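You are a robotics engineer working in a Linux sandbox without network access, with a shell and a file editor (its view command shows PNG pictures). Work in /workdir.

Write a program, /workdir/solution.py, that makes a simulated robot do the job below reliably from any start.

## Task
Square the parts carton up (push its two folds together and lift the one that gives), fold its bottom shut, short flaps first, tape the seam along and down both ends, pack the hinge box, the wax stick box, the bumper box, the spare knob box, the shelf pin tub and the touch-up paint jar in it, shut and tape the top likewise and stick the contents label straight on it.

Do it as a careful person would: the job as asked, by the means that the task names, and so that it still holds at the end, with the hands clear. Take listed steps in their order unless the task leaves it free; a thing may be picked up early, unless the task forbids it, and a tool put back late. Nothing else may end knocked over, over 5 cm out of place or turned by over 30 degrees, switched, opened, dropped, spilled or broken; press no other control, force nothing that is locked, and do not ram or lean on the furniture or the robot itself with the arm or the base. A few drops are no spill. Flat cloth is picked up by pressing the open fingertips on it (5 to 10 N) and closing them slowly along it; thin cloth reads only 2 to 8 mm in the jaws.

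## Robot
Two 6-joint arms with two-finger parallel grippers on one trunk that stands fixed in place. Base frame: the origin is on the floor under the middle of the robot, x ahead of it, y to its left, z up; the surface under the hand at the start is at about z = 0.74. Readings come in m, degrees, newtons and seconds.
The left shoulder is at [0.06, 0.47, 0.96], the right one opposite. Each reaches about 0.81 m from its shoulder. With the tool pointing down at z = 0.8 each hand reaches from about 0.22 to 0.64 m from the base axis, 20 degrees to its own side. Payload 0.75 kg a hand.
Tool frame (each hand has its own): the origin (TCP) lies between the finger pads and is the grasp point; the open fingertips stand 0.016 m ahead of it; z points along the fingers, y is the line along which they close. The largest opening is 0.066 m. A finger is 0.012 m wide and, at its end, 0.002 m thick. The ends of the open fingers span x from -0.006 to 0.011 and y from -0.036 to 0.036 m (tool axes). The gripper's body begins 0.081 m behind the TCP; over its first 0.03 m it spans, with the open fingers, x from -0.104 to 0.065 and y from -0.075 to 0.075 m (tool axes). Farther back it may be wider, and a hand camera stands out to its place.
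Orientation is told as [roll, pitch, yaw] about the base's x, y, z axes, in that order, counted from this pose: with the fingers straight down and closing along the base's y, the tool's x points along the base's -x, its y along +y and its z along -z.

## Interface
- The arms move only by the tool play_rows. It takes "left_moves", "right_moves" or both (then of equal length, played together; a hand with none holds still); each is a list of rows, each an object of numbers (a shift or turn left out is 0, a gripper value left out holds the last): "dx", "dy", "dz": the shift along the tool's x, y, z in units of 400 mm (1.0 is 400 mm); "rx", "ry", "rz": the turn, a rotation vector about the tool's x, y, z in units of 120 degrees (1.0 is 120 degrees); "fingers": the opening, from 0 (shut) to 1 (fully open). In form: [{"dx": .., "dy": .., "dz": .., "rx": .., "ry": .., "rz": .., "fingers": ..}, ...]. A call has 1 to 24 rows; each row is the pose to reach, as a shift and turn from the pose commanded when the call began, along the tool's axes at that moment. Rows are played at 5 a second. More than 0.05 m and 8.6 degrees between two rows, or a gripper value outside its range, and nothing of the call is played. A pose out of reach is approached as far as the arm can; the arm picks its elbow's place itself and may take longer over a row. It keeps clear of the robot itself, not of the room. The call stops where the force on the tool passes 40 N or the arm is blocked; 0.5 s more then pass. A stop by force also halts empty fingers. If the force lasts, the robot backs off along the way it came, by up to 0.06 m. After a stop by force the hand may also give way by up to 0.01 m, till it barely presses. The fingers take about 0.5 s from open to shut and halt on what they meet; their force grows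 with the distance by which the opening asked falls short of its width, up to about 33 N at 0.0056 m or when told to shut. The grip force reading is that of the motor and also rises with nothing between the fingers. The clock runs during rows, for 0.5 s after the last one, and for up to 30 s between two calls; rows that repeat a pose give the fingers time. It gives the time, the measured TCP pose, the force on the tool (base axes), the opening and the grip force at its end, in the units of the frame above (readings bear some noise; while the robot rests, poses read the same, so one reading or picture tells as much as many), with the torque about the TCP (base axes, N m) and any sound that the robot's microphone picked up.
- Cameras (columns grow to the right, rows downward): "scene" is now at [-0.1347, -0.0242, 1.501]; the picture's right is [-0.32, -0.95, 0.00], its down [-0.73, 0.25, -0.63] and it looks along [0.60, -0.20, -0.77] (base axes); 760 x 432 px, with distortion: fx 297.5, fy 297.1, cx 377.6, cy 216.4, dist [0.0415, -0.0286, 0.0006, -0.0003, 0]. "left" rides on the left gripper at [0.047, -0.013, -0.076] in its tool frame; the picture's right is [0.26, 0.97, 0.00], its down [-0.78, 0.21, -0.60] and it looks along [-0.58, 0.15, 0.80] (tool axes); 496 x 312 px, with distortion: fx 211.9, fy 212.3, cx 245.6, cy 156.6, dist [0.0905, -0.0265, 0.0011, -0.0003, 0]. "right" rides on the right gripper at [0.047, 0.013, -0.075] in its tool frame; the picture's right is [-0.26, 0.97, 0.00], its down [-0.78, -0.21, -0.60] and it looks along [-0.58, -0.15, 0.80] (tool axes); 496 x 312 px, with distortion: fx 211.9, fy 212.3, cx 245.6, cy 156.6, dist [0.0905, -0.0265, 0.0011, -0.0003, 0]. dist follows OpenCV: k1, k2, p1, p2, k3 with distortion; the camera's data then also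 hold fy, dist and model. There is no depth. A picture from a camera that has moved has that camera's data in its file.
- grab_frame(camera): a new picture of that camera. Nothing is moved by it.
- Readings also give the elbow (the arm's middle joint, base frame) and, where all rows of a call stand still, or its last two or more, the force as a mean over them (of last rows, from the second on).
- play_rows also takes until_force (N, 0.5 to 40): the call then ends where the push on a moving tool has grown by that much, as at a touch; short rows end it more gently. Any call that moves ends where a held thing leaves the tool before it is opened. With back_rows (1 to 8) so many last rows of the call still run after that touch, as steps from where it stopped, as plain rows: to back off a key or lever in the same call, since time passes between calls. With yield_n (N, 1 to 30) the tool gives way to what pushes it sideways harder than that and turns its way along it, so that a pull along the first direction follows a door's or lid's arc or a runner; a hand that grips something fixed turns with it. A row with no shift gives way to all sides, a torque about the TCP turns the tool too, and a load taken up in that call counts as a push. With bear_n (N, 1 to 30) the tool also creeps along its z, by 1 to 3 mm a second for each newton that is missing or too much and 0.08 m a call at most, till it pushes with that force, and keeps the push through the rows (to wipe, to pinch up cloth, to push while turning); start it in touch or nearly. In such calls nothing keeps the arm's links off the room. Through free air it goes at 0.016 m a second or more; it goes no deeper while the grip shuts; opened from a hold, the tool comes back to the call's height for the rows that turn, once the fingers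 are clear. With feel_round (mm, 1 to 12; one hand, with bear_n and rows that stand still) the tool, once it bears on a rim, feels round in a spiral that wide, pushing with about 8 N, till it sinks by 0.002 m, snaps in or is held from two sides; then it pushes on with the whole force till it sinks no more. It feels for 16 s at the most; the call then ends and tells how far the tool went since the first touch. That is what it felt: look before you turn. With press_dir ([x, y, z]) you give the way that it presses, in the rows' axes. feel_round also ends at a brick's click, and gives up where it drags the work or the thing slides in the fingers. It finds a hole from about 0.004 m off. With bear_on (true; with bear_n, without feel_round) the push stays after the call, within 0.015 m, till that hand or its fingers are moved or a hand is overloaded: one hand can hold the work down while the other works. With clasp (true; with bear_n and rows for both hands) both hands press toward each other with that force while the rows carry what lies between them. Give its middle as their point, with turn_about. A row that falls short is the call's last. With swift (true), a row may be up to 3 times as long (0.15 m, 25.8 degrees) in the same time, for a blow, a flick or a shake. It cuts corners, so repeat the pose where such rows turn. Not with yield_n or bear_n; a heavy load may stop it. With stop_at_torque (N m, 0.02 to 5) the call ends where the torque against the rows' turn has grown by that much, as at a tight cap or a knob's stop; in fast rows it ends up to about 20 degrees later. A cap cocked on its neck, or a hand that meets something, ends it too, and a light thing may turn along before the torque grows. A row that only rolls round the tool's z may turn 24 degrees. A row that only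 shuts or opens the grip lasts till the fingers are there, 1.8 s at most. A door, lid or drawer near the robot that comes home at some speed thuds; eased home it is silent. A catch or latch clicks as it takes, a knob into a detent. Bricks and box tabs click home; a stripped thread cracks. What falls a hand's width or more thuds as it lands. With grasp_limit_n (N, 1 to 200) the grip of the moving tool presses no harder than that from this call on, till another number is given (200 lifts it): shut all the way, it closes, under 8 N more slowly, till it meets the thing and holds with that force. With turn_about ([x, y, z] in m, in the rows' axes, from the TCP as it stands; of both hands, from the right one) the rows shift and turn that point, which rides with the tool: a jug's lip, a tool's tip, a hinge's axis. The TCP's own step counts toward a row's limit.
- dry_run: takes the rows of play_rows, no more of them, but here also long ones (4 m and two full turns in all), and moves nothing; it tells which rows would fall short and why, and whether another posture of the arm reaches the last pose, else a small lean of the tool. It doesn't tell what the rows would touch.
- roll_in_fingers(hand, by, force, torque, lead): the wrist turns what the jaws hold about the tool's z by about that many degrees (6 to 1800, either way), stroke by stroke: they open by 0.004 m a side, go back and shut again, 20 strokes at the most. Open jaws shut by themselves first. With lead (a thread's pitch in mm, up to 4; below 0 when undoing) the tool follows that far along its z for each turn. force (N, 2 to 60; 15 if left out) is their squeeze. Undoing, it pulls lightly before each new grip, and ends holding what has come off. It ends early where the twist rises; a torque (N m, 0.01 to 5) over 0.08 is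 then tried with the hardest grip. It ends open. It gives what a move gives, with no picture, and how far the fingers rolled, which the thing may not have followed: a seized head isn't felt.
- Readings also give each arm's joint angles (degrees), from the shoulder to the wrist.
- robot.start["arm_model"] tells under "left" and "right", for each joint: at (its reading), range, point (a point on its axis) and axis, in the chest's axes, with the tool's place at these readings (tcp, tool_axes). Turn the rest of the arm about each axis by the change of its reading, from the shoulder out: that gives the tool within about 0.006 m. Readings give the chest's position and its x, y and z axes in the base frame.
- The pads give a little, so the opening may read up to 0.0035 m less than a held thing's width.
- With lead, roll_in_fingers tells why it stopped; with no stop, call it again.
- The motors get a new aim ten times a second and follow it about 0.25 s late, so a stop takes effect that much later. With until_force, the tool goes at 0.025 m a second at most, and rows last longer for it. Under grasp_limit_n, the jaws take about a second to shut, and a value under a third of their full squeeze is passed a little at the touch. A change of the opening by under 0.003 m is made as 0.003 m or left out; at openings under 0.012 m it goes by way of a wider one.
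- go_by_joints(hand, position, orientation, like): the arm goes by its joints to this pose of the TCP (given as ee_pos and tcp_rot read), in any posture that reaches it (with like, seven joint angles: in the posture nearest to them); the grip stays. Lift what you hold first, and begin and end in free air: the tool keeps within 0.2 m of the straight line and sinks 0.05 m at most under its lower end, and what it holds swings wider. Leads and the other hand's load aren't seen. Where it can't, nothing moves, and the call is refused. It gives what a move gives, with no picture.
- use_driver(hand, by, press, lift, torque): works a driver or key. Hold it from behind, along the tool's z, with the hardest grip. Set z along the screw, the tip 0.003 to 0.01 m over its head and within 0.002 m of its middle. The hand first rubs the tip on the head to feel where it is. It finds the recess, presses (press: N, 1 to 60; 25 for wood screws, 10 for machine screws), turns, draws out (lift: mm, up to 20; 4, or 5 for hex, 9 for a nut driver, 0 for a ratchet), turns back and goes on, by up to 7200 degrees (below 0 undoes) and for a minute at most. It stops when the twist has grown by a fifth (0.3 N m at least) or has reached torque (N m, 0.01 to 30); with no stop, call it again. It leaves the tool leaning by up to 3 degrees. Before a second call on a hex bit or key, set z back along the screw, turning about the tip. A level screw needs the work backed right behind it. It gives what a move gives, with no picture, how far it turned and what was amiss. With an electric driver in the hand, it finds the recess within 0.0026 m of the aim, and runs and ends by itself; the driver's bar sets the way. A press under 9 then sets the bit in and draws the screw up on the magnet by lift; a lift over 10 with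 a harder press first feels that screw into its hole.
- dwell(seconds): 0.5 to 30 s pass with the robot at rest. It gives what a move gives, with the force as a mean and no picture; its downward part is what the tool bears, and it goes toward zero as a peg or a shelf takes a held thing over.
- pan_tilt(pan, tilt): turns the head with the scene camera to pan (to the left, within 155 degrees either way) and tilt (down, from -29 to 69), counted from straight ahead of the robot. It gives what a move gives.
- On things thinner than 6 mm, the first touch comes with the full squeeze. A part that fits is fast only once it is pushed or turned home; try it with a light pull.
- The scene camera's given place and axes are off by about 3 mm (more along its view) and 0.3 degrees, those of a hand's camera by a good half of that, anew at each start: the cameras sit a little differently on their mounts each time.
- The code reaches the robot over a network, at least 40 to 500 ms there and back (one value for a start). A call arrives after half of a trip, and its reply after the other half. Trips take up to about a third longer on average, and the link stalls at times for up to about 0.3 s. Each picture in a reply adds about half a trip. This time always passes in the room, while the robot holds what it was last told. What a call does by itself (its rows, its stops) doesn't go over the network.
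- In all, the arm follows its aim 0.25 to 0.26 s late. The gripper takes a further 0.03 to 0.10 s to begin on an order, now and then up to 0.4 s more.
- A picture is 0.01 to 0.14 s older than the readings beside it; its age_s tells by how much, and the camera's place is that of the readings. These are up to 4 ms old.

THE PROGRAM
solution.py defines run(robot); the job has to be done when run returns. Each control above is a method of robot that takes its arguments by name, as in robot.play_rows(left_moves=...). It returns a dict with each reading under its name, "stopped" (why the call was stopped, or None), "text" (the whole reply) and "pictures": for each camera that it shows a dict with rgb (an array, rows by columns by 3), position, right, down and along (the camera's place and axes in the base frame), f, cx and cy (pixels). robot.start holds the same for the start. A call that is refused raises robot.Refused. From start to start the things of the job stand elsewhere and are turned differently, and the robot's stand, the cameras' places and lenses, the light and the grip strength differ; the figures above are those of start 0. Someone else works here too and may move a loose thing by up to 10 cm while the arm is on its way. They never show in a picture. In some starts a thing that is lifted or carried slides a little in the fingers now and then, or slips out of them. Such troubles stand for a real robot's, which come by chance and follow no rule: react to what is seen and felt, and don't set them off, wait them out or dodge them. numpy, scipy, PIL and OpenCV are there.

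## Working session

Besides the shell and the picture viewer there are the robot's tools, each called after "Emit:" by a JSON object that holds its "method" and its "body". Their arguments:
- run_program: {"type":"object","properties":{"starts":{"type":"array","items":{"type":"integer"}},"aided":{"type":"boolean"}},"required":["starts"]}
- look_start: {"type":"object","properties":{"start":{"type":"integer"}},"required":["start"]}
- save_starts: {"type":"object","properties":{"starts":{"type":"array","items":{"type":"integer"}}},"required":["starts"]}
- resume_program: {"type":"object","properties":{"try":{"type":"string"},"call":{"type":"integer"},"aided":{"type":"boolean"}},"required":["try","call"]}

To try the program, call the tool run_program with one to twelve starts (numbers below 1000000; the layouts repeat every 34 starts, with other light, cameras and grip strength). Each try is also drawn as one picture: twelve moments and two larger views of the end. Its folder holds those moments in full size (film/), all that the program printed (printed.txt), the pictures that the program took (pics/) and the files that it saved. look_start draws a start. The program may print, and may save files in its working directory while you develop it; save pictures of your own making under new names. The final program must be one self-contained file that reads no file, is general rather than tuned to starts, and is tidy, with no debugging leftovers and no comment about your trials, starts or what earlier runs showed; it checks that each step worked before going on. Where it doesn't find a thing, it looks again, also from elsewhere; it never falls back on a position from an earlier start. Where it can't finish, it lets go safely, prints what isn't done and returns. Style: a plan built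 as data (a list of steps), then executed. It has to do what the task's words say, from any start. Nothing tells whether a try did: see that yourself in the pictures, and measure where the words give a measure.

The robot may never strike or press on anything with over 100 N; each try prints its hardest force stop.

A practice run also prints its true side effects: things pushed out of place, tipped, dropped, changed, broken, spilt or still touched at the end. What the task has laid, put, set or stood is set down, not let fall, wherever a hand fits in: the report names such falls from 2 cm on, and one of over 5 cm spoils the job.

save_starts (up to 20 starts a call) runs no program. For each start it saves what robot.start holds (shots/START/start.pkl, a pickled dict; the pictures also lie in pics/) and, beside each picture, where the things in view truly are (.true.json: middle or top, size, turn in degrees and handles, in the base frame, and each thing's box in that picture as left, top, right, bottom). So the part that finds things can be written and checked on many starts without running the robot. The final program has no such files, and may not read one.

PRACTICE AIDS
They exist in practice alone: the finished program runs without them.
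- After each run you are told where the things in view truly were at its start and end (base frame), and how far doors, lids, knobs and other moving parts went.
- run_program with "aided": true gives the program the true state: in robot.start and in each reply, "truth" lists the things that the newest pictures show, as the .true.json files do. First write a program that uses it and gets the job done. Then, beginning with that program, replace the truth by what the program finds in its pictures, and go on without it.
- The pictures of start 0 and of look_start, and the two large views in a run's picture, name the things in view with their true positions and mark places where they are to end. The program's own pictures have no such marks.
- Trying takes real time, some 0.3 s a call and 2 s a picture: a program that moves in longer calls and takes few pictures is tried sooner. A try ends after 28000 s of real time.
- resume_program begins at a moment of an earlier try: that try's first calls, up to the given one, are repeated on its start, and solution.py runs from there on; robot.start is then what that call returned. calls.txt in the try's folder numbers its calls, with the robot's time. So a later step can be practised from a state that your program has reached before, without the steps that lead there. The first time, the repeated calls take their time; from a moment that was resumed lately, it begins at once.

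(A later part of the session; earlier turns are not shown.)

```bash
cd /workdir && cat src/ways.py src/things.py src/carton.py
```

```text
# ---------------------------------------------------------------- the hands' ways, given the things' places

L, R = HANDS


def joined(*ways):
    """Ways for both hands, one after the other."""
    return {hand: sum((way[hand] for way in ways), []) for hand in HANDS}


def press_way(flat, goal, force=10):
    """The right hand's open fingertips press on the flat carton and drag it; it follows a turn only while it slides."""
    strokes = 1 + 2 * int(abs(goal.yaw - flat.yaw) / 9 + 0.6)
    way = []
    for k in range(strokes + 1):
        share = k / strokes
        at = Flat(flat.middle + (goal.middle - flat.middle) * share - 0.04 * Y * (k % 2 == 1 and k < strokes), flat.yaw + (goal.yaw - flat.yaw) * share)
        way.append((*tip(at.at(-0.015, 0, 0.011), aim(at.yaw + 180, 84)), -force * Z))
    return [raised(way[0], 0.07), raised(way[0], 0.012)] + way + [raised(way[-1], 0.004), raised(way[-1], 0.07)]


def squaring_ways(flat):
    """The left hand's way as a stop at the left fold; the right one's in parts: push, lift, bend over, let back."""
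    def stop(along, up):
        return tip(flat.at(-0.205, 0.01) + along * u + up * Z, aim(flat.yaw + 15, 48, -90))

    def poke(angle, push, up=0.0, press=0.0):
        """One fingertip is at the right fold and stays hooked behind it; as that rises, the other one comes down on the upper wall."""
        axes = aim(flat.yaw + 180, np.interp(angle, [40, 75], [45, 80]), np.interp(angle, [40, 85], [28, 45]))
        edge = flat.at(0.035, 0.01, 0.004) + WIDTH * (np.cos(np.radians(angle)) * u + np.sin(np.radians(angle)) * Z)
        push += np.interp(angle, [95, 135], [0, -0.006])
        up += np.interp(angle, [60, 85], [0, -0.005])
        other = axes[:, 1] * np.sign(axes[:, 1] @ (Z - u))
        return (*tip(edge - push * u + up * Z + 0.004 * axes[:, 0] + 0.034 * other, axes), -press * Z)

    u, first = flat.along, flat.angle
    left = [stop(-0.015, 0.04), stop(-0.014, -0.001), stop(0.006, -0.001), stop(-0.04, 0.02), stop(-0.15, 0.2)]
    rising = [(8, 0.012), (14, 0.012), (20, 0.008)] + [(angle, 0.004) for angle in range(30, 71, 10)] + [(78, 0.002, 0, 3)]
    right = [[poke(first, -0.015, 0.04), poke(first, -0.014, -0.003), poke(first, 0.012 if first < 10 else 0.002, -0.003)],
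             [poke(*point) for point in rising if point[0] > first + 3] + [poke(85, 0.001, 0, 10)],
             [poke(angle, 0, 0, np.interp(angle, [100, 130], [10, 6])) for angle in range(95, 136, 10)],
             [poke(angle, 0, up) for angle, up in ((128, 0), (118, 0.002), (108, 0.006), (100, 0.02), (100, 0.055))]]
    return left, right


def lying_tube(flat, angle=85):
    return Carton(flat.at(WIDTH / 2 * (np.cos(np.radians(angle)) - 1)), flat.yaw, LYING, shear=90 - angle)


def flattened(tube):
    return Flat(tube.centre + WIDTH / 2 * (1 - np.sin(np.radians(tube.shear))) * tube.along, tube.yaw, 90 - tube.shear)


Carry = namedtuple("Carry", "roll turn up top force")
CARRIES = {(LYING, ON_FLAPS): Carry(90, -90, 0, 0.94, 12), (ON_FLAPS, ON_FLAPS): Carry(0, 0, 0, 0.91, 12),
           (ON_FLAPS, UPRIGHT): Carry(-35, 180, -0.025, 0.94, 12), (UPRIGHT, UPRIGHT): Carry(180, 0, 0.025, 0.85, 15)}


def carry_stages(K, goal):
    """Where the clasped point goes, as (point, azimuth, roll): from the carton's place, through the air, to the goal."""
    carry = CARRIES[K.stance, goal.stance]
    start = K.centre + carry.up * K.up
    end = goal.centre + carry.up * np.cos(np.radians(carry.turn)) * Z
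    over = [(vec(*(start + (end - start) * k)[:2], carry.top), K.yaw + (goal.yaw - K.yaw) * k, carry.roll + carry.turn * k)
            for k in np.linspace(0, 1, 13)]
    return [(start, *over[0][1:])] + over + [(end, *over[-1][1:])]


def carried_surface(K, stages):
    """Points of the carton all along its way."""
    start, _, first = stages[0]
    own = K.surface() - start
    return np.vstack([p + own @ (rot(Z, az - K.yaw) @ rot(K.along, roll - first)).T for p, az, roll in stages])


def beside(stage):
    return clasp(stage[0] + 0.02 * Z, *stage[1:], 0.035)


def carry_ways(stages):
    return joined(beside(stages[0]), *(clasp(*stage) for stage in stages), beside(stages[-1]))


def clasp(point, az, roll, gap=0.0, force=0.0, skew=0.0):
    """Both hands on the carton's end walls: the left one is a pivot, the right one's two fingertips turn it."""
    u = heading(az)
    up, lean = rot(u, roll) @ Z, np.radians(6 * np.cos(np.radians(roll)))
    z = rot(Z, skew) @ (-np.cos(lean) * u - np.sin(lean) * up)
    left, right = aim(az, 7), frame(z, np.cross(z, up))
    reach = (LENGTH / 2 + BOARD + 0.001 + gap) * u
    return {L: [(*tip(point - reach + 0.006 * left[:, 0], left), force * u)],
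            R: [(*tip(point + reach - 0.002 * right[:, 0], right), -force * u)]}


def flap_ways(K, kind, first, last, effort=1.0):
    """Both hands' shut fingertips push a pair of flaps from one angle to another, against each other."""
    az, ways = K.yaw, {}
    if kind == "short":
        hands = {L: (-1, aim(az - K.shear, 60)), R: (1, aim(az - K.shear + 180, 60))}
        radii, moments, shift = [0.068, 0.05], [0, 0.3, 0.35, 0.12], 0.0
    else:
        hands = {L: (1, aim(az - 28, 42, 90)), R: (-1, aim(az + 91, 55, 180))}
        radii, moments, shift = [0.066, 0.066], [0, 0.4, 0.45, 0.3], -0.055
    for hand, (side, axes) in hands.items():
        hinge, inward = K.hinge(kind, side)
        ways[hand] = []
        for angle in np.linspace(first, last, int(abs(last - first) / 12) + 2):
            radius, moment = np.interp(angle, [60, 110], radii), np.interp(angle, [-3, 15, 45, 90], moments)
            point = on_flap(hinge + shift * K.along, inward, angle, radius, 0.006)
            ways[hand].append((*tip(point, axes), on_flap(0, inward, angle, 0, -effort * moment / radius)))
    return ways


def hold_way(K):
    """The left hand's open fingertips press one long flap each."""
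    axes = aim(K.yaw, 50)
    return [(*tip(K.at(-0.07, 0, up), axes), -force * Z) for up, force in ((0.085, 0), (0.05, 0), (0.03, 3), (0.004, 14))]


def side_hold_way(K):
    """The left hand holds the carton down beside the seam."""
    axes = aim(K.yaw - 45, 27, -90)
    return [(*tip(K.at(-0.068, across, up), axes), -force * Z) for across, up, force in ((0.08, 0.04, 0), (0.06, 0.015, 0), (0.06, 0.004, 12))]


def gun_pose(K, grip, along, up, lean, twist=0.0, push=(0, 0)):
    """The tool pose that puts the roller over the seam; the gun leans forward by lean and pushes along and down."""
    c, s = np.cos(np.radians(lean)), np.sin(np.radians(lean))
    x, y = s * K.along - c * Z, c * K.along + s * Z
    axes = rot(K.along, -twist) @ np.column_stack([x, y, np.cross(x, y)])
    return (*placed(grip, K.at(along, 0, up) - axes @ ROLLER, axes), push[0] * K.along - push[1] * Z)


def tape_ways(K, grip):
    """The roller's way in parts: to the far wall, up it, along the first of the seam, along the rest, down the near wall, away."""
    low = K.stance == UPRIGHT
    tail, start, end, twist = (0.043, -60, 66, 14) if low else (0.06, -66, 70, 0)
    parts = ([(0.17, -tail + 0.04, start), (0.16, -tail + 0.01, start), (0.14, -tail, start)],
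             [(0.133, -tail, start, 0, (-6, 0)), (0.133, -0.008, start, 0, (-6, 0)), (0.145, 0.02, -40), (0.108, 0.025, 0)],
             [(0.108, 0.012, 0, 0, (0, 6)), (0.03, 0.012, 5, 0, (0, 6))],
             [(-0.108, 0.012, 10, 0, (0, 6)), (-0.115, 0.025, 25), (-0.15, 0.015, 56, twist / 3), (-0.148, -0.014, end, twist / 2)],
             [(-0.134, -0.014, end, twist / 2, (5, 0)), (-0.134, -tail - 0.003, end, twist, (5, 0))],
             [(-0.155, -tail, end - 5, twist), (-0.16, -0.025, 50, twist / 2), (-0.16, 0, 35), (-0.16, 0.03, 20), (-0.16, 0.07, 10)])
    return [[gun_pose(K, grip, *point) for point in part] for part in parts]


def gun_way(gun, grip, tilt):
    """Down to the handle; the tool is tilted sideways a little, which keeps the wrist off its limit."""
    p, axes = gun.handle + gun.axes @ grip[0], gun.axes @ rot(X, -tilt) @ grip[1]
    return [(p - back * axes[:, 2], axes) for back in (0.09, 0.04, 0)]


def raising_way(gun, grip, tilt):
    """Held out level, the gun would sink between the fingers: it is rolled up on its rim, and only then lifted."""
    rim = gun.handle + gun.axes @ RIM
    way = [(*placed(grip, rim - axes @ RIM, axes), -2.5 * Z) for axes in (gun.axes @ rot(X, -angle) for angle in np.linspace(tilt, 75, 14))]
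    return way + [raised(way[-1], 0.06)]


def berth_pose(K, item, grip, along, up, inset=0.0):
    """The item leans toward the carton's middle, so that the gripper fits between the flaps, and stands on its inner edge."""
    berth = BERTHS[item.name]
    half = np.copysign(item.size[1] / 2, berth.across)
    axes = rot(K.along, 460 * berth.across) @ rot(Z, K.yaw)
    edge = vec(*K.at(along, berth.across * (1 - inset) - half)[:2], TABLE + berth.level + up)
    return placed(grip, edge + half * axes[:, 1], axes)


def packing_way(K, item, grip, inset=0.25):
    """Over the carton, in between the flaps (nearer to the middle by inset), down, along to the berth, down onto it."""
    berth = BERTHS[item.name]
    entry = berth_pose(K, item, grip, berth.first, max(0.014, 0.055 - berth.level), inset)
    return [(vec(*entry[0][:2], 0.985), entry[1]), entry] + [
        berth_pose(K, item, grip, along, up) for along, up in ((berth.first, 0.009), (berth.last, 0.008), (berth.last, -0.001))]


def pinch_axes(yaw, turn):
    return aim(yaw + turn, 14, -90)


def pinching_way(feeder, turn):
    """The left hand takes the label by its free corner and peels it off."""
    p, axes = tip(feeder.middle + feeder.axes @ PINCH - 0.001 * Z, pinch_axes(feeder.yaw, turn))
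    return [(p - back * axes[:, 2], axes) for back in (0.075, 0.04, 0)] + [
        (p + feeder.axes @ by, axes) for by in (vec(-0.01, 0, 0.02), vec(-0.03, 0, 0.06), vec(-0.04, 0.02, 0.13))]


def laying_way(K, turn):
    """The label's far end hangs down and touches first; then the rest is laid on, and the fingers draw back."""
    axes = aim(K.yaw + turn, 8, -90)
    way = [tip(K.at(PINCH[0] + 0.016 * min(1, up / 0.05) ** 2, PINCH[1] + LABEL_ACROSS, up + 0.002), axes)
           for up in (0.1, 0.07, 0.05, 0.04, 0.03, 0.02, 0.008)]
    return way + [(way[-1][0] - back * axes[:, 2] + up * Z, axes) for back, up in ((0.035, 0), (0.085, 0.04))]


def dab_way(K, along):
    """The right hand's open fingertips press the label on."""
    axes = aim(K.yaw + 180, 55)
    return [(*tip(K.at(along, LABEL_ACROSS, up), axes), -force * Z) for up, force in ((0.04, 0), (0.008, 0), (0.002, 10))]


# ---------------------------------------------------------------- the other things of the job

HINGES, WAX, BUMPERS, KNOB, TUB, JAR = ("hinge box", "wax stick box", "bumper box", "spare knob box", "shelf pin tub",
                                        "touch-up paint jar")
ITEMS = {HINGES: ("blue", (0.078, 0.044, 0.040)), WAX: ("orange", (0.075, 0.032, 0.022)), BUMPERS: ("yellow", (0.062, 0.040, 0.020)),
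         KNOB: ("green", (0.046, 0.042, 0.040)), TUB: ("grey", (0.041, 0.041, 0.034)), JAR: ("dark", (0.041, 0.041, 0.042))}


class Item:
    """A thing to pack: the middle of its underside and the direction of its length."""

    def __init__(self, name, foot, yaw, size=None):
        self.name, self.foot, self.yaw = name, np.array(foot, float), yaw
        self.tint, self.round = ITEMS[name][0], name in (TUB, JAR)
        self.size = vec(*ITEMS[name][1]) if size is None else size

    def blocks(self):
        middle = self.foot + self.size[2] / 2 * Z
        if self.round:
            return [block(middle, self.size * [0.92, 0.38, 1], rot(Z, a)) for a in (0, 45, 90, 135)]
        return [block(middle, self.size, rot(Z, self.yaw))]

    def points(self):
        if self.round:
            return np.vstack([ring(self.foot, 0.019), ring(self.foot + self.size[2] * Z, 0.0205)])
        return corners(self.blocks()[0])

    def symmetries(self):
        turns = range(0, 360, 20) if self.round else range(0, 360, 90 if self.name == KNOB else 180)
        return [Item(self.name, self.foot, wrap(self.yaw + turn), self.size[[1, 0, 2]] if turn % 180 == 90 else self.size) for turn in turns]

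    def fingers(self, spare):
        return min(1.0, (self.size[1] + spare) / FULL_OPENING)

    def grip(self, tilt, along=0.0):
        """Tool pose in the item's frame, closing across it and leaning back along it by tilt."""
        return vec(along, 0, max(0.0195, self.size[2] - 0.015)), rot(Y, -tilt) @ DOWN

    def balls(self, grip):
        r = min(self.size[1:]) / 2
        reach = self.size / 2 - r
        centres = np.array([vec(x, y, self.size[2] / 2) for x in (-reach[0], 0, reach[0]) for y in (-reach[1], reach[1])])
        return np.column_stack([(centres - grip[0]) @ grip[1], np.full(len(centres), 1.15 * r)])


Berth = namedtuple("Berth", "first last across level tilts offset")
BERTHS = {WAX: Berth(-0.066, -0.079, 0.004, 0.007, (-12, -6), 0.0225), BUMPERS: Berth(0.072, 0.086, -0.008, 0.007, (36, 42), -0.016),
          HINGES: Berth(0.002, 0.002, -0.042, 0.006, (8, 14, 20), 0), JAR: Berth(-0.022, -0.022, 0.042, 0.005, (4, 11, 17), 0),
          TUB: Berth(0.044, 0.028, 0.042, 0.006, (20, 26), 0), KNOB: Berth(0.002, 0.002, -0.042, 0.046, (8, 14, 21), 0)}


def packing_grips(item):
    return [item.grip(tilt, BERTHS[item.name].offset) for tilt in BERTHS[item.name].tilts]


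def square_grips(item):
    return [item.grip(tilt) for tilt in (0, 15, -15, 28, -28, 40, 50)]


def slanting_grips(item):
    """Grips for the edge of an arm's reach: the item rights itself between the fingers."""
    return [(p + abs(side) * 0.0002 * Z, rot(Z, turn) @ rot(X, side) @ axes)
            for p, axes in map(item.grip, (20, 35, 48)) for turn in (-30, -15, 0, 15, 30) for side in (-14, 0, 14)]


def placed(grip, origin, axes):
    """The tool pose for a grip on a thing whose frame has this origin and these axes."""
    return origin + axes @ grip[0], axes @ grip[1]


def raised(pose, by):
    return pose[0] + by * Z, pose[1]


LABEL, LABEL_LEVEL, LABEL_ACROSS = vec(0.114, 0.076), TABLE + 0.075, 0.044
PINCH = vec(-0.047, 0.013, 0)


class Feeder:
    """The label feeder, given by the middle of its label and the direction from the label's free edge inward."""

    def __init__(self, middle, yaw, level):
        self.middle, self.yaw, self.axes = vec(*middle[:2], level), yaw, rot(Z, yaw)

    def blocks(self):
        return [block(self.middle + self.axes @ vec(0.026, 0, -0.0375), (0.12, 0.12, 0.075), self.axes)]

    def label_blocks(self):
        return [block(self.middle, (*LABEL, 0.002), self.axes)]


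ROLLER, HUB, RIM, GUN_LEVEL = vec(0.2355, -0.0348, 0), vec(0.128, 0.0286, 0.024), vec(0.128, 0.0795, -0.029), TABLE + 0.029
GUN_RED = np.vstack([ring(HUB, 0.0353)] + [corners(block((0.0075, 0, 0), (0.1245, *size))) for size in ((0.018, 0.027), (0.011, 0.034))])
GUN_GRIP = (vec(0.056, 0, 0.003), aim(0, 90, 180))
GUN_BALLS = np.array([(x, 0, 0, 0.018) for x in np.linspace(-0.05, 0.08, 6)]
                     + [(*(HUB * [1, 1, 0] + 0.025 * heading(a)), 0.03) for a in range(0, 360, 60)]
                     + [(0.2376, -0.0348, z, 0.0125) for z in (-0.016, 0, 0.016)] + [(0.2, -0.02, 0, 0.02)])


def in_tool(balls, grip):
    return np.column_stack([(balls[:, :3] - grip[0]) @ grip[1], balls[:, 3]])


GUN_HELD = in_tool(GUN_BALLS, GUN_GRIP)


class Gun:
    """The tape gun lying on its side: the middle of its handle and the direction from there toward the roller."""

    def __init__(self, handle, yaw):
        self.handle, self.yaw, self.axes = vec(*handle[:2], GUN_LEVEL), yaw, rot(Z, yaw)

    def blocks(self):
        return [block(self.handle + self.axes @ centre, size, self.axes)
                for centre, size in ((vec(0.01, 0, 0), (0.14, 0.02, 0.036)), (vec(0.165, 0.017, 0), (0.17, 0.125, 0.058)))]


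# ---------------------------------------------------------------- the carton

LENGTH, WIDTH, HEIGHT, BOARD = 0.24, 0.17, 0.101, 0.004
LONG_FLAP, SHORT_FLAP = 0.085, 0.082


def tip(p, R):
    """The tool pose that puts the fingertips at p."""
    return p - 0.016 * R[:, 2], R


# The dark lines on the flat carton: the slots between its flaps, its creases and the edges that face the robot.
FLAT_LINES = np.array([(x, y, TABLE + z) for x, y, z in (
    (-0.035, 0.052, 0.011), (-0.035, 0.128, 0.011), (-0.035, -0.052, 0.011), (-0.035, -0.128, 0.011),
    (-0.2, 0.047, 0.008), (-0.04, 0.047, 0.012), (-0.2, -0.047, 0.008), (-0.04, -0.047, 0.012),
    (-0.03, 0.051, 0.013), (0.2, 0.051, 0.013), (-0.03, -0.051, 0.013), (0.2, -0.051, 0.013),
    (-0.2, -0.134, 0.005), (0.2, -0.136, 0.007), (-0.206, -0.13, 0.004), (-0.206, 0.13, 0.004))])


class Flat:
    """The carton lying flat: its middle, the direction from its left fold to its right one, and how far those have opened."""

    def __init__(self, middle, yaw, angle=2.0):
        self.middle, self.yaw, self.along, self.angle = vec(*middle[:2], TABLE), yaw, heading(yaw), angle

    def at(self, along, across=0.0, up=0.0):
        return self.middle + rot(Z, self.yaw) @ vec(along, across, up)

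    def surface(self):
        return np.array([self.at(x, y, 0.007) for x, y, _ in border((LENGTH + WIDTH, 0.272))])

    def blocks(self):
        return [block(self.at(0, 0, 0.007), (LENGTH + WIDTH, 0.272, 0.014), rot(Z, self.yaw))]


LYING, ON_FLAPS, UPRIGHT = "lying on its side", "standing on its open flaps", "standing on its bottom"


class Carton:
    """The opened carton: the place of its middle, its long direction, how it stands, and its upper flaps' angles.

    Lying, its upper end is the one toward the robot. Shear is by how much its corners are off the square."""

    def __init__(self, place, yaw, stance, flaps=(0, 0), shear=0.0):
        self.yaw, self.stance, self.flaps, self.shear = yaw, stance, tuple(flaps), shear
        level = {LYING: 0.002 + (WIDTH + 0.002) / 2 * np.cos(np.radians(shear)), ON_FLAPS: 0.137, UPRIGHT: 0.052}[stance]
        self.centre, self.along = vec(*place[:2], TABLE + level), heading(yaw)
        self.up = heading(yaw - 90) if stance == LYING else Z
        self.across = np.cross(self.up, self.along)
        self.slant = rot(self.up, -shear) @ self.across

    def at(self, along, across, up=0.0):
        """A point given from the middle of the upper rim."""
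        return self.centre + along * self.along + across * self.slant + (HEIGHT / 2 + up) * self.up

    def with_flaps(self, short, long):
        return Carton(self.centre, self.yaw, self.stance, (short, long), self.shear)

    def hinge(self, kind, side):
        """Middle of an upper flap's crease, and the way in which that flap folds."""
        if kind == "short":
            return self.at(side * (LENGTH / 2 + 0.001), 0, -BOARD), side * np.cross(self.up, self.slant)
        return self.at(0, side * (WIDTH / 2 + 0.001)), -side * self.across

    def sides(self):
        """For each wall: its crease, its axes, its width and depth, and its flap's axes and length."""
        for kind, span, reach, angle in zip(("short", "long"), (WIDTH, LENGTH), (SHORT_FLAP, LONG_FLAP), self.flaps):
            for side in (1, -1):
                hinge, inward = self.hinge(kind, side)
                axes = np.column_stack([inward, np.cross(self.up, inward), self.up])
                depth = (hinge - self.centre) @ self.up + (0.052 if self.stance == UPRIGHT else HEIGHT / 2 + reach)
                yield hinge, axes, span, depth, rot(axes[:, 1], angle) @ axes, reach

    def blocks(self):
        return [b for hinge, axes, span, depth, flap, reach in self.sides()
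                for b in (block(hinge - depth / 2 * self.up, (BOARD, span, depth), axes),
                          block(hinge + reach / 2 * flap[:, 2], (BOARD, span - 0.005, reach), flap))]

    def points(self):
        """For each wall, both ends of its foot, of its crease and of its flap's free edge."""
        out = []
        for hinge, axes, span, depth, flap, reach in self.sides():
            outside, half = hinge - 0.003 * axes[:, 0], (span / 2 + 0.003) * axes[:, 1]
            edge = hinge + reach * flap[:, 2] - 0.001 * flap[:, 0]
            out += [middle + end * half for middle in (outside - depth * self.up, outside, edge) for end in (1, -1)]
        return np.array(out)

    def edges(self):
        """Those that can be seen as edges, as pairs of indices into points()."""
        pairs = []
        for wall in range(4):
            angle, covered = self.flaps[wall // 2], wall < 2 and self.flaps[1] > 70
            own = [(0, 1), (0, 2)] + ([(2, 3)] if angle > 25 else []) + ([] if covered or wall > 1 and angle > 80 else [(2, 4), (3, 5), (4, 5)])
            pairs += [(6 * wall + a, 6 * wall + b) for a, b in own]
        return pairs

    def surface(self):
        """Points spread over all its edges."""
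        points = self.points()
        return np.vstack([np.linspace(points[6 * wall + a], points[6 * wall + b], 9)
                          for wall in range(4) for a, b in ((0, 1), (0, 2), (2, 3), (2, 4), (4, 5))])


def on_flap(hinge, inward, angle, radius, off=0.0):
    """The point at radius from a flap's crease, off its outer face, when it is folded by angle."""
    c, s = np.cos(np.radians(angle)), np.sin(np.radians(angle))
    return hinge + radius * (c * Z + s * inward) + off * (s * Z - c * inward)
```

```bash
cd /workdir && cat src/world.py src/finding.py
```

```text
# ---------------------------------------------------------------- what the arms must keep clear of

def block(centre, size, R=np.eye(3)):
    return np.asarray(centre, float), R, np.asarray(size, float) / 2


def stacked(blocks):
    return tuple(np.array(part) for part in zip(*blocks))


def distances(points, stack):
    """Distance from each point to the nearest of the stacked blocks."""
    centre, R, half = stack
    beyond = np.abs((points[None] - centre[:, None]) @ R) - half[:, None]
    return (np.sqrt((np.maximum(beyond, 0) ** 2).sum(2)) + np.minimum(beyond.max(2), 0)).min(0)


def gap_to(balls, stack):
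    return float((distances(balls[0], stack) - balls[1]).min())


FINGER_BALLS = 16


@lru_cache(256)
def gripper_balls(hand, opening):
    """The gripper as balls (x, y, z, radius) in the tool frame, the fingers' first."""
    finger = [(0.002, 0.0, 0.011, 0.004), (0.002, 0.0, 0.0, 0.006), (0.001, 0.002, -0.015, 0.008), (0.0, 0.004, -0.032, 0.011),
              (-0.006, 0.008, -0.05, 0.013), (0.006, 0.008, -0.05, 0.013), (-0.012, 0.01, -0.068, 0.014), (0.012, 0.01, -0.068, 0.014)]
    balls = [(x, side * (opening / 2 + y), z, r) for x, y, z, r in finger for side in (1, -1)]
    balls += [(x, y, z, 0.008) for x in (-0.025, 0.0, 0.025) for y in np.linspace(-0.067, 0.067, 8) for z in (-0.089, -0.105)]
    balls += [(0.047, -0.013 if hand == "left" else 0.013, -0.088, 0.018), (-0.08, 0.0, -0.105, 0.027), (-0.05, 0.0, -0.13, 0.018),
              (0.0, 0.0, -0.135, 0.036), (0.0, 0.0, -0.17, 0.036)]
    return np.array(balls)


def arm_balls(hand, q, opening, held=None, mounts=MOUNT):
    """Centres and radii of balls that fill the arm and what it holds (balls in the tool frame)."""
    points, _, (p, R) = chain(hand, q, mounts)
    tool = gripper_balls(hand, round(opening, 3))
    if held is not None:
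        tool = np.vstack([tool, held])
    fore = points[3] + np.linspace(0, 1, 8)[:, None] * (points[2] - points[3])
    upper = points[2] + np.linspace(0.2, 0.8, 4)[:, None] * (points[1] - points[2])
    return (np.vstack([p + tool[:, :3] @ R.T, fore, upper]),
            np.r_[tool[:, 3], 0.036, 0.036, 0.036, 0.034, 0.034, 0.04, 0.05, 0.055, [0.045] * 4])


def gap_between(a, b):
    return float((cdist(a[0], b[0]) - a[1][:, None] - b[1]).min())


CAMERA_PLACE = {"left": vec(0.047, -0.013, -0.076), "right": vec(0.047, 0.013, -0.076)}
CAMERA_AXIS = {"left": vec(-0.4, 0.1, 0.91), "right": vec(-0.4, -0.1, 0.91)}
ROBOT_BLOCKS = [block((-0.12, 0, 0.72), (0.6, 1.2, 0.2)), block((-0.17, 0, 1.25), (0.14, 0.14, 0.9)),
                block((0.04, 0.47, 0.85), (0.2, 0.18, 0.1)), block((0.04, -0.47, 0.85), (0.2, 0.18, 0.1))]


ROBOT_STACK = stacked(ROBOT_BLOCKS)


def shortest_way(nodes, free):
    """The cheapest chain of joint vectors from nodes[0] to nodes[1] such that free(a, b) holds for each leg, or None."""
    nodes = np.array(nodes)
    weighted = nodes * [1.6, 1.8, 1.3, 0.6, 0.7, 0.4]
    cost = cdist(weighted, weighted) + 0.12 + 0.8 * (np.outer(nodes[:, 4], nodes[:, 4]) < 0)
    checked = set()
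    for _ in range(600):
        length, before = dijkstra(cost, indices=1, return_predecessors=True)
        if np.isinf(length[0]):
            break
        way = [0]
        while way[-1] != 1:
            way.append(before[way[-1]])
        for a, b in zip(way, way[1:]):
            if (a, b) not in checked and not free(nodes[a], nodes[b]):
                cost[a, b] = cost[b, a] = np.inf
                break
            checked.add((a, b))
        else:
            return list(nodes[way])
    return None


def way_points(hand, start, goal, rng, count):
    """Postures worth passing: above and behind both ends, and others raised between them."""
    found = []
    for q in (start, goal):
        p, R = fk(hand, q)
        for shift in (0.05 * Z, 0.11 * Z, 0.2 * Z, -0.05 * R[:, 2], 0.06 * Z - 0.06 * R[:, 2], 0.13 * Z - 0.1 * R[:, 2]):
            try:
                found.append(ik(hand, p + shift, R, near=q))
            except OutOfReach:
                pass
        found += [q + [0, -0.2, 0, 0, 0, 0], q + [0, -0.45, 0.2, 0, 0, 0]]
    found += [start + (goal - start) * k + [0, -up, up / 3, 0, 0, 0] for k in (0.3, 0.5, 0.7) for up in (0.2, 0.45)]
    found += [start + (goal - start) * rng.random() + rng.normal(0, 1, 6) * [0.3, 0.25, 0.3, 0.4, 0.4, 0.5] + [0, -0.25, 0, 0, 0, 0]
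              for _ in range(count)]
    return [q for q in found if joint_margin(q) > 6]


def best_of(options, ratings, enough):
    """The option with the best least rating; ratings(option) yields them. The search is content with less as it goes on."""
    best = -0.5, None
    for count, option in enumerate(options):
        least = np.inf
        for rating in ratings(option):
            least = min(least, rating)
            if least <= best[0]:
                break
        else:
            best = least, option
        if best[0] >= enough * 0.997 ** count:
            break
    if count > 6 or not isinstance(option, int): print('  best', round(best[0], 4), count)  # DEV
    return best


def places_round(x, y, yaw, reach, turns):
    """Places and yaws near these, the nearest first."""
    options = [(dx, dy, turn) for dx in np.arange(reach[0], reach[1], 0.012) for dy in np.arange(reach[2], reach[3], 0.015) for turn in turns]
    return [(vec(x + dx, y + dy, TABLE), yaw + turn) for dx, dy, turn in sorted(options, key=lambda o: np.linalg.norm(o * vec(1, 1, 0.003)))]


class Planner(Rig):
    """A rig that knows what stands around it."""

    def __init__(self, robot):
        super().__init__(robot)
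        self.things = {"robot": ROBOT_BLOCKS, "bench": [block((0.8, 0, TABLE - 0.05), (1.2, 3.0, 0.1))]}
        self.rng = np.random.default_rng(0)

    def balls(self, hand, q=None, opening=None, as_read=False):
        arm = self.arm[hand]
        q, opening = arm.goal if q is None else q, arm.opening if opening is None else opening
        return arm_balls(hand, q - as_read * arm.offset, opening, self.held[hand], NOMINAL if as_read else MOUNT)

    def look(self, camera):
        view = self.picture(camera)
        balls = [arm_balls(hand, arm.q, arm.opening) for hand, arm in self.arm.items()]
        return Sight(view, [np.concatenate(parts) for parts in zip(*balls)])

    def blocks(self, skip=()):
        return [b for name, group in self.things.items() if name not in skip for b in group]

    def gauge(self, hand, opening=None, skip=(), other=True, more=()):
        """A function of the joint angles: the least distance from the arm to the things and to the other arm.

        The robot guards its own body by the joints' readings, so that is checked for the readings as well."""
        stack = stacked(self.blocks(skip) + list(more))
        mate_true, mate_read = self.balls(OTHER[hand]), self.balls(OTHER[hand], as_read=True)

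        def room(q):
            true, read = self.balls(hand, q, opening), self.balls(hand, q, opening, True)
            least = min(gap_to(true, stack), gap_to(read, ROBOT_STACK))
            least = min(least, (true[0][FINGER_BALLS:, 2] - true[1][FINGER_BALLS:]).min() - TABLE)
            return min(least, gap_between(true, mate_true) - 0.005, gap_between(read, mate_read)) if other else least

        return room

    def rate(self, hand, way, fingers, skip=(), more=()):
        """How much room there is along a way, a degree to a joint's limit counting as 1.5 mm."""
        try:
            margin, path = postures_for(hand, way)[0]
        except OutOfReach:
            return -1.0
        room = self.gauge(hand, fingers * FULL_OPENING, skip, False, more)
        return min(0.0015 * margin, *map(room, path[::-2] + path[:1]))

    @staticmethod
    def reach(hand, way):
        """Like rate, for the joints alone."""
        try:
            return 0.0015 * postures_for(hand, way)[0][0]
        except OutOfReach:
            return -1.0

    def rate_both(self, ways, fingers, skip=()):
        """Like rate, for both hands moving in step."""
        least = min(self.rate(hand, ways[hand], fingers[hand], skip) for hand in HANDS)
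        for poses in zip(*(ways[hand] for hand in HANDS)) if least > 0 else ():
            for as_read in (False, True):
                least = min(least, 0.004 + gap_between(*(self.balls(hand, ik(hand, *pose[:2]), fingers[hand] * FULL_OPENING, as_read)
                                                         for hand, pose in zip(HANDS, poses))))
        return least

    def clearance(self, points, skip=()):
        return float(distances(points, stacked(self.blocks(("bench", "carton") + skip))).min())

    def transfer(self, hand, q, fingers=None):
        """Bring the arm to joint angles q through free air."""
        arm = self.arm[hand]
        if fingers is not None and fingers * FULL_OPENING < arm.opening - 0.003:
            self.grip(hand, fingers, 2)
        room = self.gauge(hand, arm.opening if fingers is None else fingers * FULL_OPENING)
        for count in (0, 30, 80, 80):
            ends = [(self.balls(hand, s)[0], min(room(s), 0.03) - 0.003) for s in (arm.goal, q)]

            def fits(s):
                centres = self.balls(hand, s)[0]
                return room(s) >= min([0.03] + [least + 0.15 * np.abs(centres - end).max() for end, least in ends])

            def free(a, b):
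                n = int(np.abs(self.balls(hand, a)[0] - self.balls(hand, b)[0]).max() / 0.015 + np.abs(a - b).max() / 0.2) + 2
                return all(fits(a + (b - a) * k / n) for k in sorted(range(1, n), key=lambda k: -(k & -k)))

            way = shortest_way([arm.goal, q] + list(filter(fits, way_points(hand, arm.goal, q, self.rng, count))), free)
            if way and all(self.leg(hand, b, fingers) for b in way[1:]):
                return
        raise Trouble(f"the {hand} arm finds no free way")

    def leg(self, hand, q, fingers):
        """Go straight by the joints; where the wrist is nearly straight, rows cannot tell the joints' way."""
        path = self.swing_path(hand, q)
        bent = [abs(s[4]) > 0.2 for s in [self.arm[hand].goal] + path]
        first = 0
        while first < len(path):
            last = first + 1
            if bent[first] and bent[last]:
                while last < len(path) and bent[last + 1]:
                    last += 1
                went = self.follow({hand: path[first:last]}, {hand: fingers})
            else:
                while last < len(path) and not bent[last] and (last < first + 6 or abs(path[last - 1][4]) < 0.12):
                    last += 1
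                went = self.by_joints(hand, path[last - 1])
                if went is None:
                    went = self.follow({hand: path[first:last]}, {hand: fingers})
            if not went or np.abs(self.arm[hand].q - self.arm[hand].goal).max() > 0.3:
                self.arm[hand].goal = self.arm[hand].q
                return False
            first = last
        if fingers is not None and abs(fingers * FULL_OPENING - self.arm[hand].opening) > 0.004:
            self.grip(hand, fingers, 2)
        return True

    def make_ready(self, hand, poses, fingers=None):
        """Go to the first of the poses, in the wrist posture that can follow them all."""
        now = self.arm[hand].goal
        _, path = max(postures_for(hand, poses), key=lambda f: min(f[0], 10) - np.abs(f[1][0] - now).sum())
        self.transfer(hand, path[0], fingers)

    def view_from(self, hand, eye, point):
        """Take a picture of a point with a hand's camera from about the place `eye`."""
        now, room, options = self.arm[hand].goal, self.gauge(hand, FULL_OPENING), []
        along = unit(point - eye)
        for spin in range(0, 360, 20):
            R = rot(along, spin) @ frame(along, np.cross(Z + 0.01 * X, along)) @ frame(CAMERA_AXIS[hand], Y).T
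            try:
                first = ik(hand, eye - R @ CAMERA_PLACE[hand], R)
            except OutOfReach:
                continue
            options += [(np.abs(q - now).sum(), q) for q in (first, other_wrist(first))
                        if joint_margin(q) > 8 and room(q) > 0.025]
        if not options:
            raise OutOfReach(f"the {hand} camera cannot look from {np.round(eye, 2)}")
        self.transfer(hand, min(options, key=lambda option: option[0])[1], 1)
        self.call("dwell", seconds=0.5)
        return self.look(hand)


# ---------------------------------------------------------------- finding the things

def fit_item(item, views, reaches=(0.012, 0.006, 0.003), blocks=()):
    """The item moved to where the pictures show it, and how well it fits there."""
    def moved(x):
        return Item(item.name, vec(x[0], x[1], item.foot[2]), x[2], item.size)

    x, share = fit_shape(lambda x: moved(x).points(), lambda view, points: [(item.tint, outline(view, points))],
                         [*item.foot[:2], item.yaw], vec(0.02, 0.02, 0.01 if item.round else 30), views, reaches, lambda x: blocks)
    return moved(x), share


def filling(item, view):
    """How much of the item's outline the picture fills with its colours."""
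    inner = in_and_around(view, item.points())[0].reshape(-1, 2)
    inner = inner[view.shows(inner, 1)]
    if len(inner) < 20:
        return 0.0
    own, grey = (view.sample(view.tint(tint), inner) for tint in (item.tint, "grey"))
    return own.mean() if item.round else min(1.0, own.mean() / 0.3) * np.maximum(own, grey).mean()


def likeness(item, view):
    """How well the picture agrees with the item standing there, from 0 to about 1. All have a white label on top."""
    around = view.sample(view.tint(item.tint), in_and_around(view, item.points())[1]).mean()
    label, rim = (view.sample(view.light, view.project(ring(item.foot + item.size[2] * Z, r))) for r in (0.007, 0.0175))
    top = np.clip(0.3 + 3 * np.sort(label)[-5], 0, 1)
    if not item.round:
        return (filling(item, view) - around) * (0.5 + 0.5 * top)
    top *= np.clip(0.5 + (4 if item.name == TUB else -4) * (rim.mean() - 0.05), 0, 1)
    return (filling(item, view) - 0.6 * around) * (0.2 + 0.8 * top)


def find_item(name, view, low, high, blocks):
    """The likeliest place of an item between two corners of the bench, clear of the blocks, and how sure that is."""
    sample = Item(name, np.zeros(3), 0)
    xs, ys = grid(low, high, 0.003)
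    own, white = (view.top_view(view.tint(tint), xs, ys, TABLE + sample.size[2]) for tint in (sample.tint, "white"))
    label, rim, around = (ring(0, size[0] / 2) if sample.round else border(size)
                          for size in (0.35 * sample.size[:2], sample.size[:2] - 0.006, sample.size[:2] + 0.018))
    yaws = range(0, 1 if sample.round else 180, 12)
    scores = np.array([contrast(own, 0.003, rim, around, yaw) + 0.5 * contrast(white, 0.003, label, around if name == TUB else rim, yaw)
                       for yaw in yaws])

    def is_free(item):
        return distances(item.blocks()[0][0][None], stacked(blocks))[0] > 0.012 and view.sees(item.points(), blocks).mean() > 0.2

    options = [(0.0, sample)]
    guesses = [Item(name, vec(xs[i], ys[j], TABLE), yaws[scores[:, i, j].argmax()]) for i, j in peaks(scores.max(0), 40, 5)]
    for guess in sorted(filter(is_free, guesses), key=lambda guess: -likeness(guess, view))[:5]:
        for step in (0.006, 0.004):
            guess = max((Item(name, guess.foot + vec(dx, dy, 0), guess.yaw + turn) for turn in (0, -6, 6)[:len(yaws)]
                         for dx in (0, -step, step) for dy in (0, -step, step)), key=lambda item: likeness(item, view))
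        if likeness(guess, view) > max(0.2, 0.8 * options[-1][0]):
            fitted, share = fit_item(guess, [view], blocks=blocks)
            if is_free(fitted):
                options = sorted(options + [(share * likeness(fitted, view), fitted)], key=lambda option: option[0])
    return options[-1][::-1]


def level_shape(points):
    """The function that places points by x, y and yaw."""
    return lambda x: vec(x[0], x[1], 0) + points @ about_z(np.radians(x[2])).T


LEVEL_SPREAD = vec(0.02, 0.02, 10)


def find_label(view, low, high, level=LABEL_LEVEL, yaw=0.0):
    xs, ys = grid(low, high, 0.003)
    x, score = match(view.top_view(view.tint("white"), xs, ys, level), xs, ys, border(LABEL - 0.01), border(LABEL + 0.016),
                     yaw + np.arange(-44, 45, 4))
    return Feeder(x, x[2], level), score


def fit_label(feeder, views):
    sheet = level_shape(border(LABEL, 1) + feeder.middle[2] * Z)
    x, share = fit_shape(sheet, lambda view, points: [("white", outline(view, points))], [*feeder.middle[:2], feeder.yaw],
                         LEVEL_SPREAD, views, (0.008, 0.004, 0.002))
    return Feeder(x, x[2], feeder.middle[2]), share


def fit_hanging_label(pinch, axes, view):
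    """How far the label has pivoted from these axes between the fingertips at pinch, and how well it fits. It droops and twists."""
    def sheet(x):
        thirds = [LABEL[0] / 3 * rot(Y, slope) @ X for slope in x[5:]]
        spine = np.cumsum([-LABEL[0] / 2 * X] + thirds, 0)
        points = np.vstack([spine + LABEL[1] / 2 * Y, spine[::-1] - LABEL[1] / 2 * Y]) - PINCH
        return pinch + x[:3] + points @ (axes @ rot(Z, x[3] - 4) @ rot(X, x[4] + 13)).T

    edges, spread = [("white", [(k, (k + 1) % 8) for k in range(8)])], vec(0.005, 0.005, 0.003, 10, 8, 5, 5, 5)
    x, share = max((fit_shape(sheet, lambda view, points: edges, [0, 0, 0, pivot, 0, 7, 25, 31], spread, [view], (0.012, 0.006, 0.003))
                    for pivot in (0, -12, 12, -25, 25)), key=lambda fit: fit[1])
    return x[3], share


def find_gun(view, low, high):
    xs, ys = grid(low, high, 0.003)
    plus = np.vstack([ring(HUB, 0.025), border((0.11, 0.006), 5) + 0.005 * X])
    minus = np.vstack([ring(HUB, 0.048), border((0.15, 0.075), 5)])
    x, score = match(view.top_view(view.tint("red"), xs, ys, GUN_LEVEL + 0.02), xs, ys, plus, minus, range(-60, 61, 4))
    return Gun(x, x[2]), score


def gun_edges(view, points):
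    return [("red", outline(view, points[:18]) + outline(view, points[18:], 18))]


def fit_gun(gun, views):
    x, share = fit_shape(level_shape(GUN_RED + GUN_LEVEL * Z), gun_edges, [*gun.handle[:2], gun.yaw], LEVEL_SPREAD, views,
                         (0.012, 0.006, 0.003))
    return Gun(x, x[2]), share


def fit_grip(points, edges, grip, pose, views, reaches):
    """A grip as the pictures show it: the thing may have slid and pivoted between the fingers of a hand at this pose."""
    def changed(x):
        return grip[0] + vec(x[0], 0, x[1]), rot(Y, x[2]) @ grip[1]

    def shape(x):
        p, axes = changed(x)
        return pose[0] + (points - p) @ axes @ pose[1].T

    fits = []
    for pivot in (0, -12, 12, -26, 26):
        fits.append(fit_shape(shape, edges, [0, 0, pivot], vec(0.01, 0.01, 15), views, reaches))
        if fits[-1][1] > 0.8:
            break
    x, share = max(fits, key=lambda fit: fit[1])
    return changed(x), share


def pivot_between(a, b):
    return float(np.linalg.norm(turn_of(a[1] @ b[1].T)))


def find_flat(view, low, high):
    xs, ys = grid(low, high, 0.002)
    light = view.top_view(view.light, xs, ys, TABLE + 0.011)
    dark = np.clip((cv2.GaussianBlur(light, (0, 0), 4) - light) / 0.1, -0.3, 1) * view.top_view(view.tint("wood"), xs, ys, TABLE + 0.011)
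    lines = np.vstack([np.linspace(a, b, 30) for a, b in FLAT_LINES.reshape(-1, 2, 3)])
    beside = np.vstack([lines + 0.011 * heading(a) for a in (45, 135, 225, 315)])
    x, score = match(cv2.GaussianBlur(dark, (0, 0), 1), xs, ys, lines, beside, np.arange(-135, -44, 1.5))
    return Flat(x, x[2]), score


def fit_flat(flat, views):
    pairs = [(k, k + 1) for k in range(0, len(FLAT_LINES), 2)]
    x, share = fit_shape(level_shape(FLAT_LINES), lambda view, points: [("line", pairs)], [*flat.middle[:2], flat.yaw],
                         LEVEL_SPREAD, views, (0.008, 0.004, 0.002))
    return Flat(x, x[2]), share


def fit_carton(carton, views, reaches=(0.016, 0.008, 0.004)):
    def moved(x):
        return Carton(x, x[2], carton.stance, x[3:5], x[5])

    spread = vec(0.02, 0.02, 10, 6, 10, 1 if carton.stance == UPRIGHT else 10)
    x, share = fit_shape(lambda x: moved(x).points(), lambda view, points: [("any", carton.edges())],
                         [*carton.centre[:2], carton.yaw, *carton.flaps, carton.shear], spread, views, reaches, lambda x: moved(x).blocks())
    return moved(x), share


def find_carton(carton, view):
    """The carton at the place near its last one where the picture has most of its edges."""
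    slopes = np.dstack([cv2.Sobel(cv2.GaussianBlur(view.light, (0, 0), 1.5), -1, *way) for way in ((1, 0), (0, 1))])
    xs, ys = grid((-0.13, -0.13), (0.135, 0.135), 0.006)
    shifts, guesses = np.array([vec(x, y, 0) for x in xs for y in ys]), []
    for turn in range(-24, 25, 4):
        guess = Carton(carton.centre, carton.yaw + turn, carton.stance, carton.flaps, carton.shear)
        weights, _, normals = edge_points(view, guess.points(), guess.edges(), guess.blocks(), 7)
        if len(weights):
            across = (view.sample(slopes, view.project(shifts[:, None] + weights @ guess.points())) * normals).sum(2)
            score = np.tanh(np.abs(across) / 0.35).mean(1).reshape(len(xs), len(ys))
            guesses += [(score[i, j], xs[i], ys[j], guess.yaw) for i, j in peaks(score, 3, 5)]
    fits = [fit_carton(Carton(carton.centre + vec(x, y, 0), yaw, carton.stance, carton.flaps, carton.shear), [view], (0.01, 0.006, 0.004))
            for _, x, y, yaw in sorted(guesses)[-6:]]
    return max(fits + [(carton, 0.0)], key=lambda fit: fit[1])


def tape_contrast(view, K, along, up):
    """How much more orange the carton is in its middle than at its sides; not a number where that is hidden."""
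    points = np.array([K.at(along, across, up) for across in np.linspace(-0.07, 0.07, 29)])
    orange = view.sample(view.red - view.blue, view.project(points))
    return float(np.median(orange[11:18]) - np.median(np.r_[orange[:5], orange[-5:]])) if view.sees(points[11:18]).all() else np.nan


class Clutter:
    """A map of the bench: how far each place is from anything that lies there, and how far to the left its front is bare."""

    def __init__(self, views, mark):
        self.xs, self.ys = grid((0.15, -0.35), (0.75, 0.85), 0.003)
        x, y = np.meshgrid(self.xs, self.ys, indexing="ij")
        points, bare = np.stack([x, y, np.full_like(x, TABLE + 0.003)], -1), np.zeros(x.shape, bool)
        taken = x < mark[0] - 0.19
        for view in views:
            seen = view.sees(points.reshape(-1, 3)).reshape(x.shape)
            odd = np.max([view.tint(name) for name in ("blue", "green", "yellow", "red", "grey")] + [view.tint("orange") - 0.25], 0)
            odd = view.sample(odd, view.project(points)) > 0.3
            odd &= y > mark[1] + 0.25
            taken, bare = taken | seen & odd, bare | seen & ~odd
        self.free = ndimage.distance_transform_edt(bare & ~taken) * 0.003
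        front = (taken & (np.abs(x - mark[0] + 0.08) < 0.06) & (y > mark[1] + 0.48)).sum(0) > 5
        self.bare_to = self.ys[front].min(initial=self.ys[-1])

    def room(self, points):
        at = (np.asarray(points)[:, :2] - [self.xs[0], self.ys[0]]) / 0.003
        return float(ndimage.map_coordinates(self.free, at.T, order=1).min())


def share_inside(item, K, view):
    """How well the item fits a picture of the open carton's inside: in its berth, or else anywhere on the floor."""
    berth = BERTHS[item.name]
    floor = np.array([K.at(along, across, -0.095) for along in np.arange(-0.1, 0.11, 0.02) for across in np.arange(-0.06, 0.07, 0.02)])
    view.balance(floor)
    guesses = [Item(item.name, place, K.yaw + turn, item.size) for place in floor for turn in range(0, 1 if item.round else 180, 45)]
    guesses.sort(key=lambda guess: -filling(guess, view))
    best = 0.0
    for guess in [Item(item.name, (*K.at(berth.last, berth.across)[:2], TABLE + berth.level), K.yaw, item.size)] + guesses[:30]:
        best = max(best, fit_item(guess, [view], blocks=K.blocks())[1])
        if best > 0.7:
            break
    return best
```

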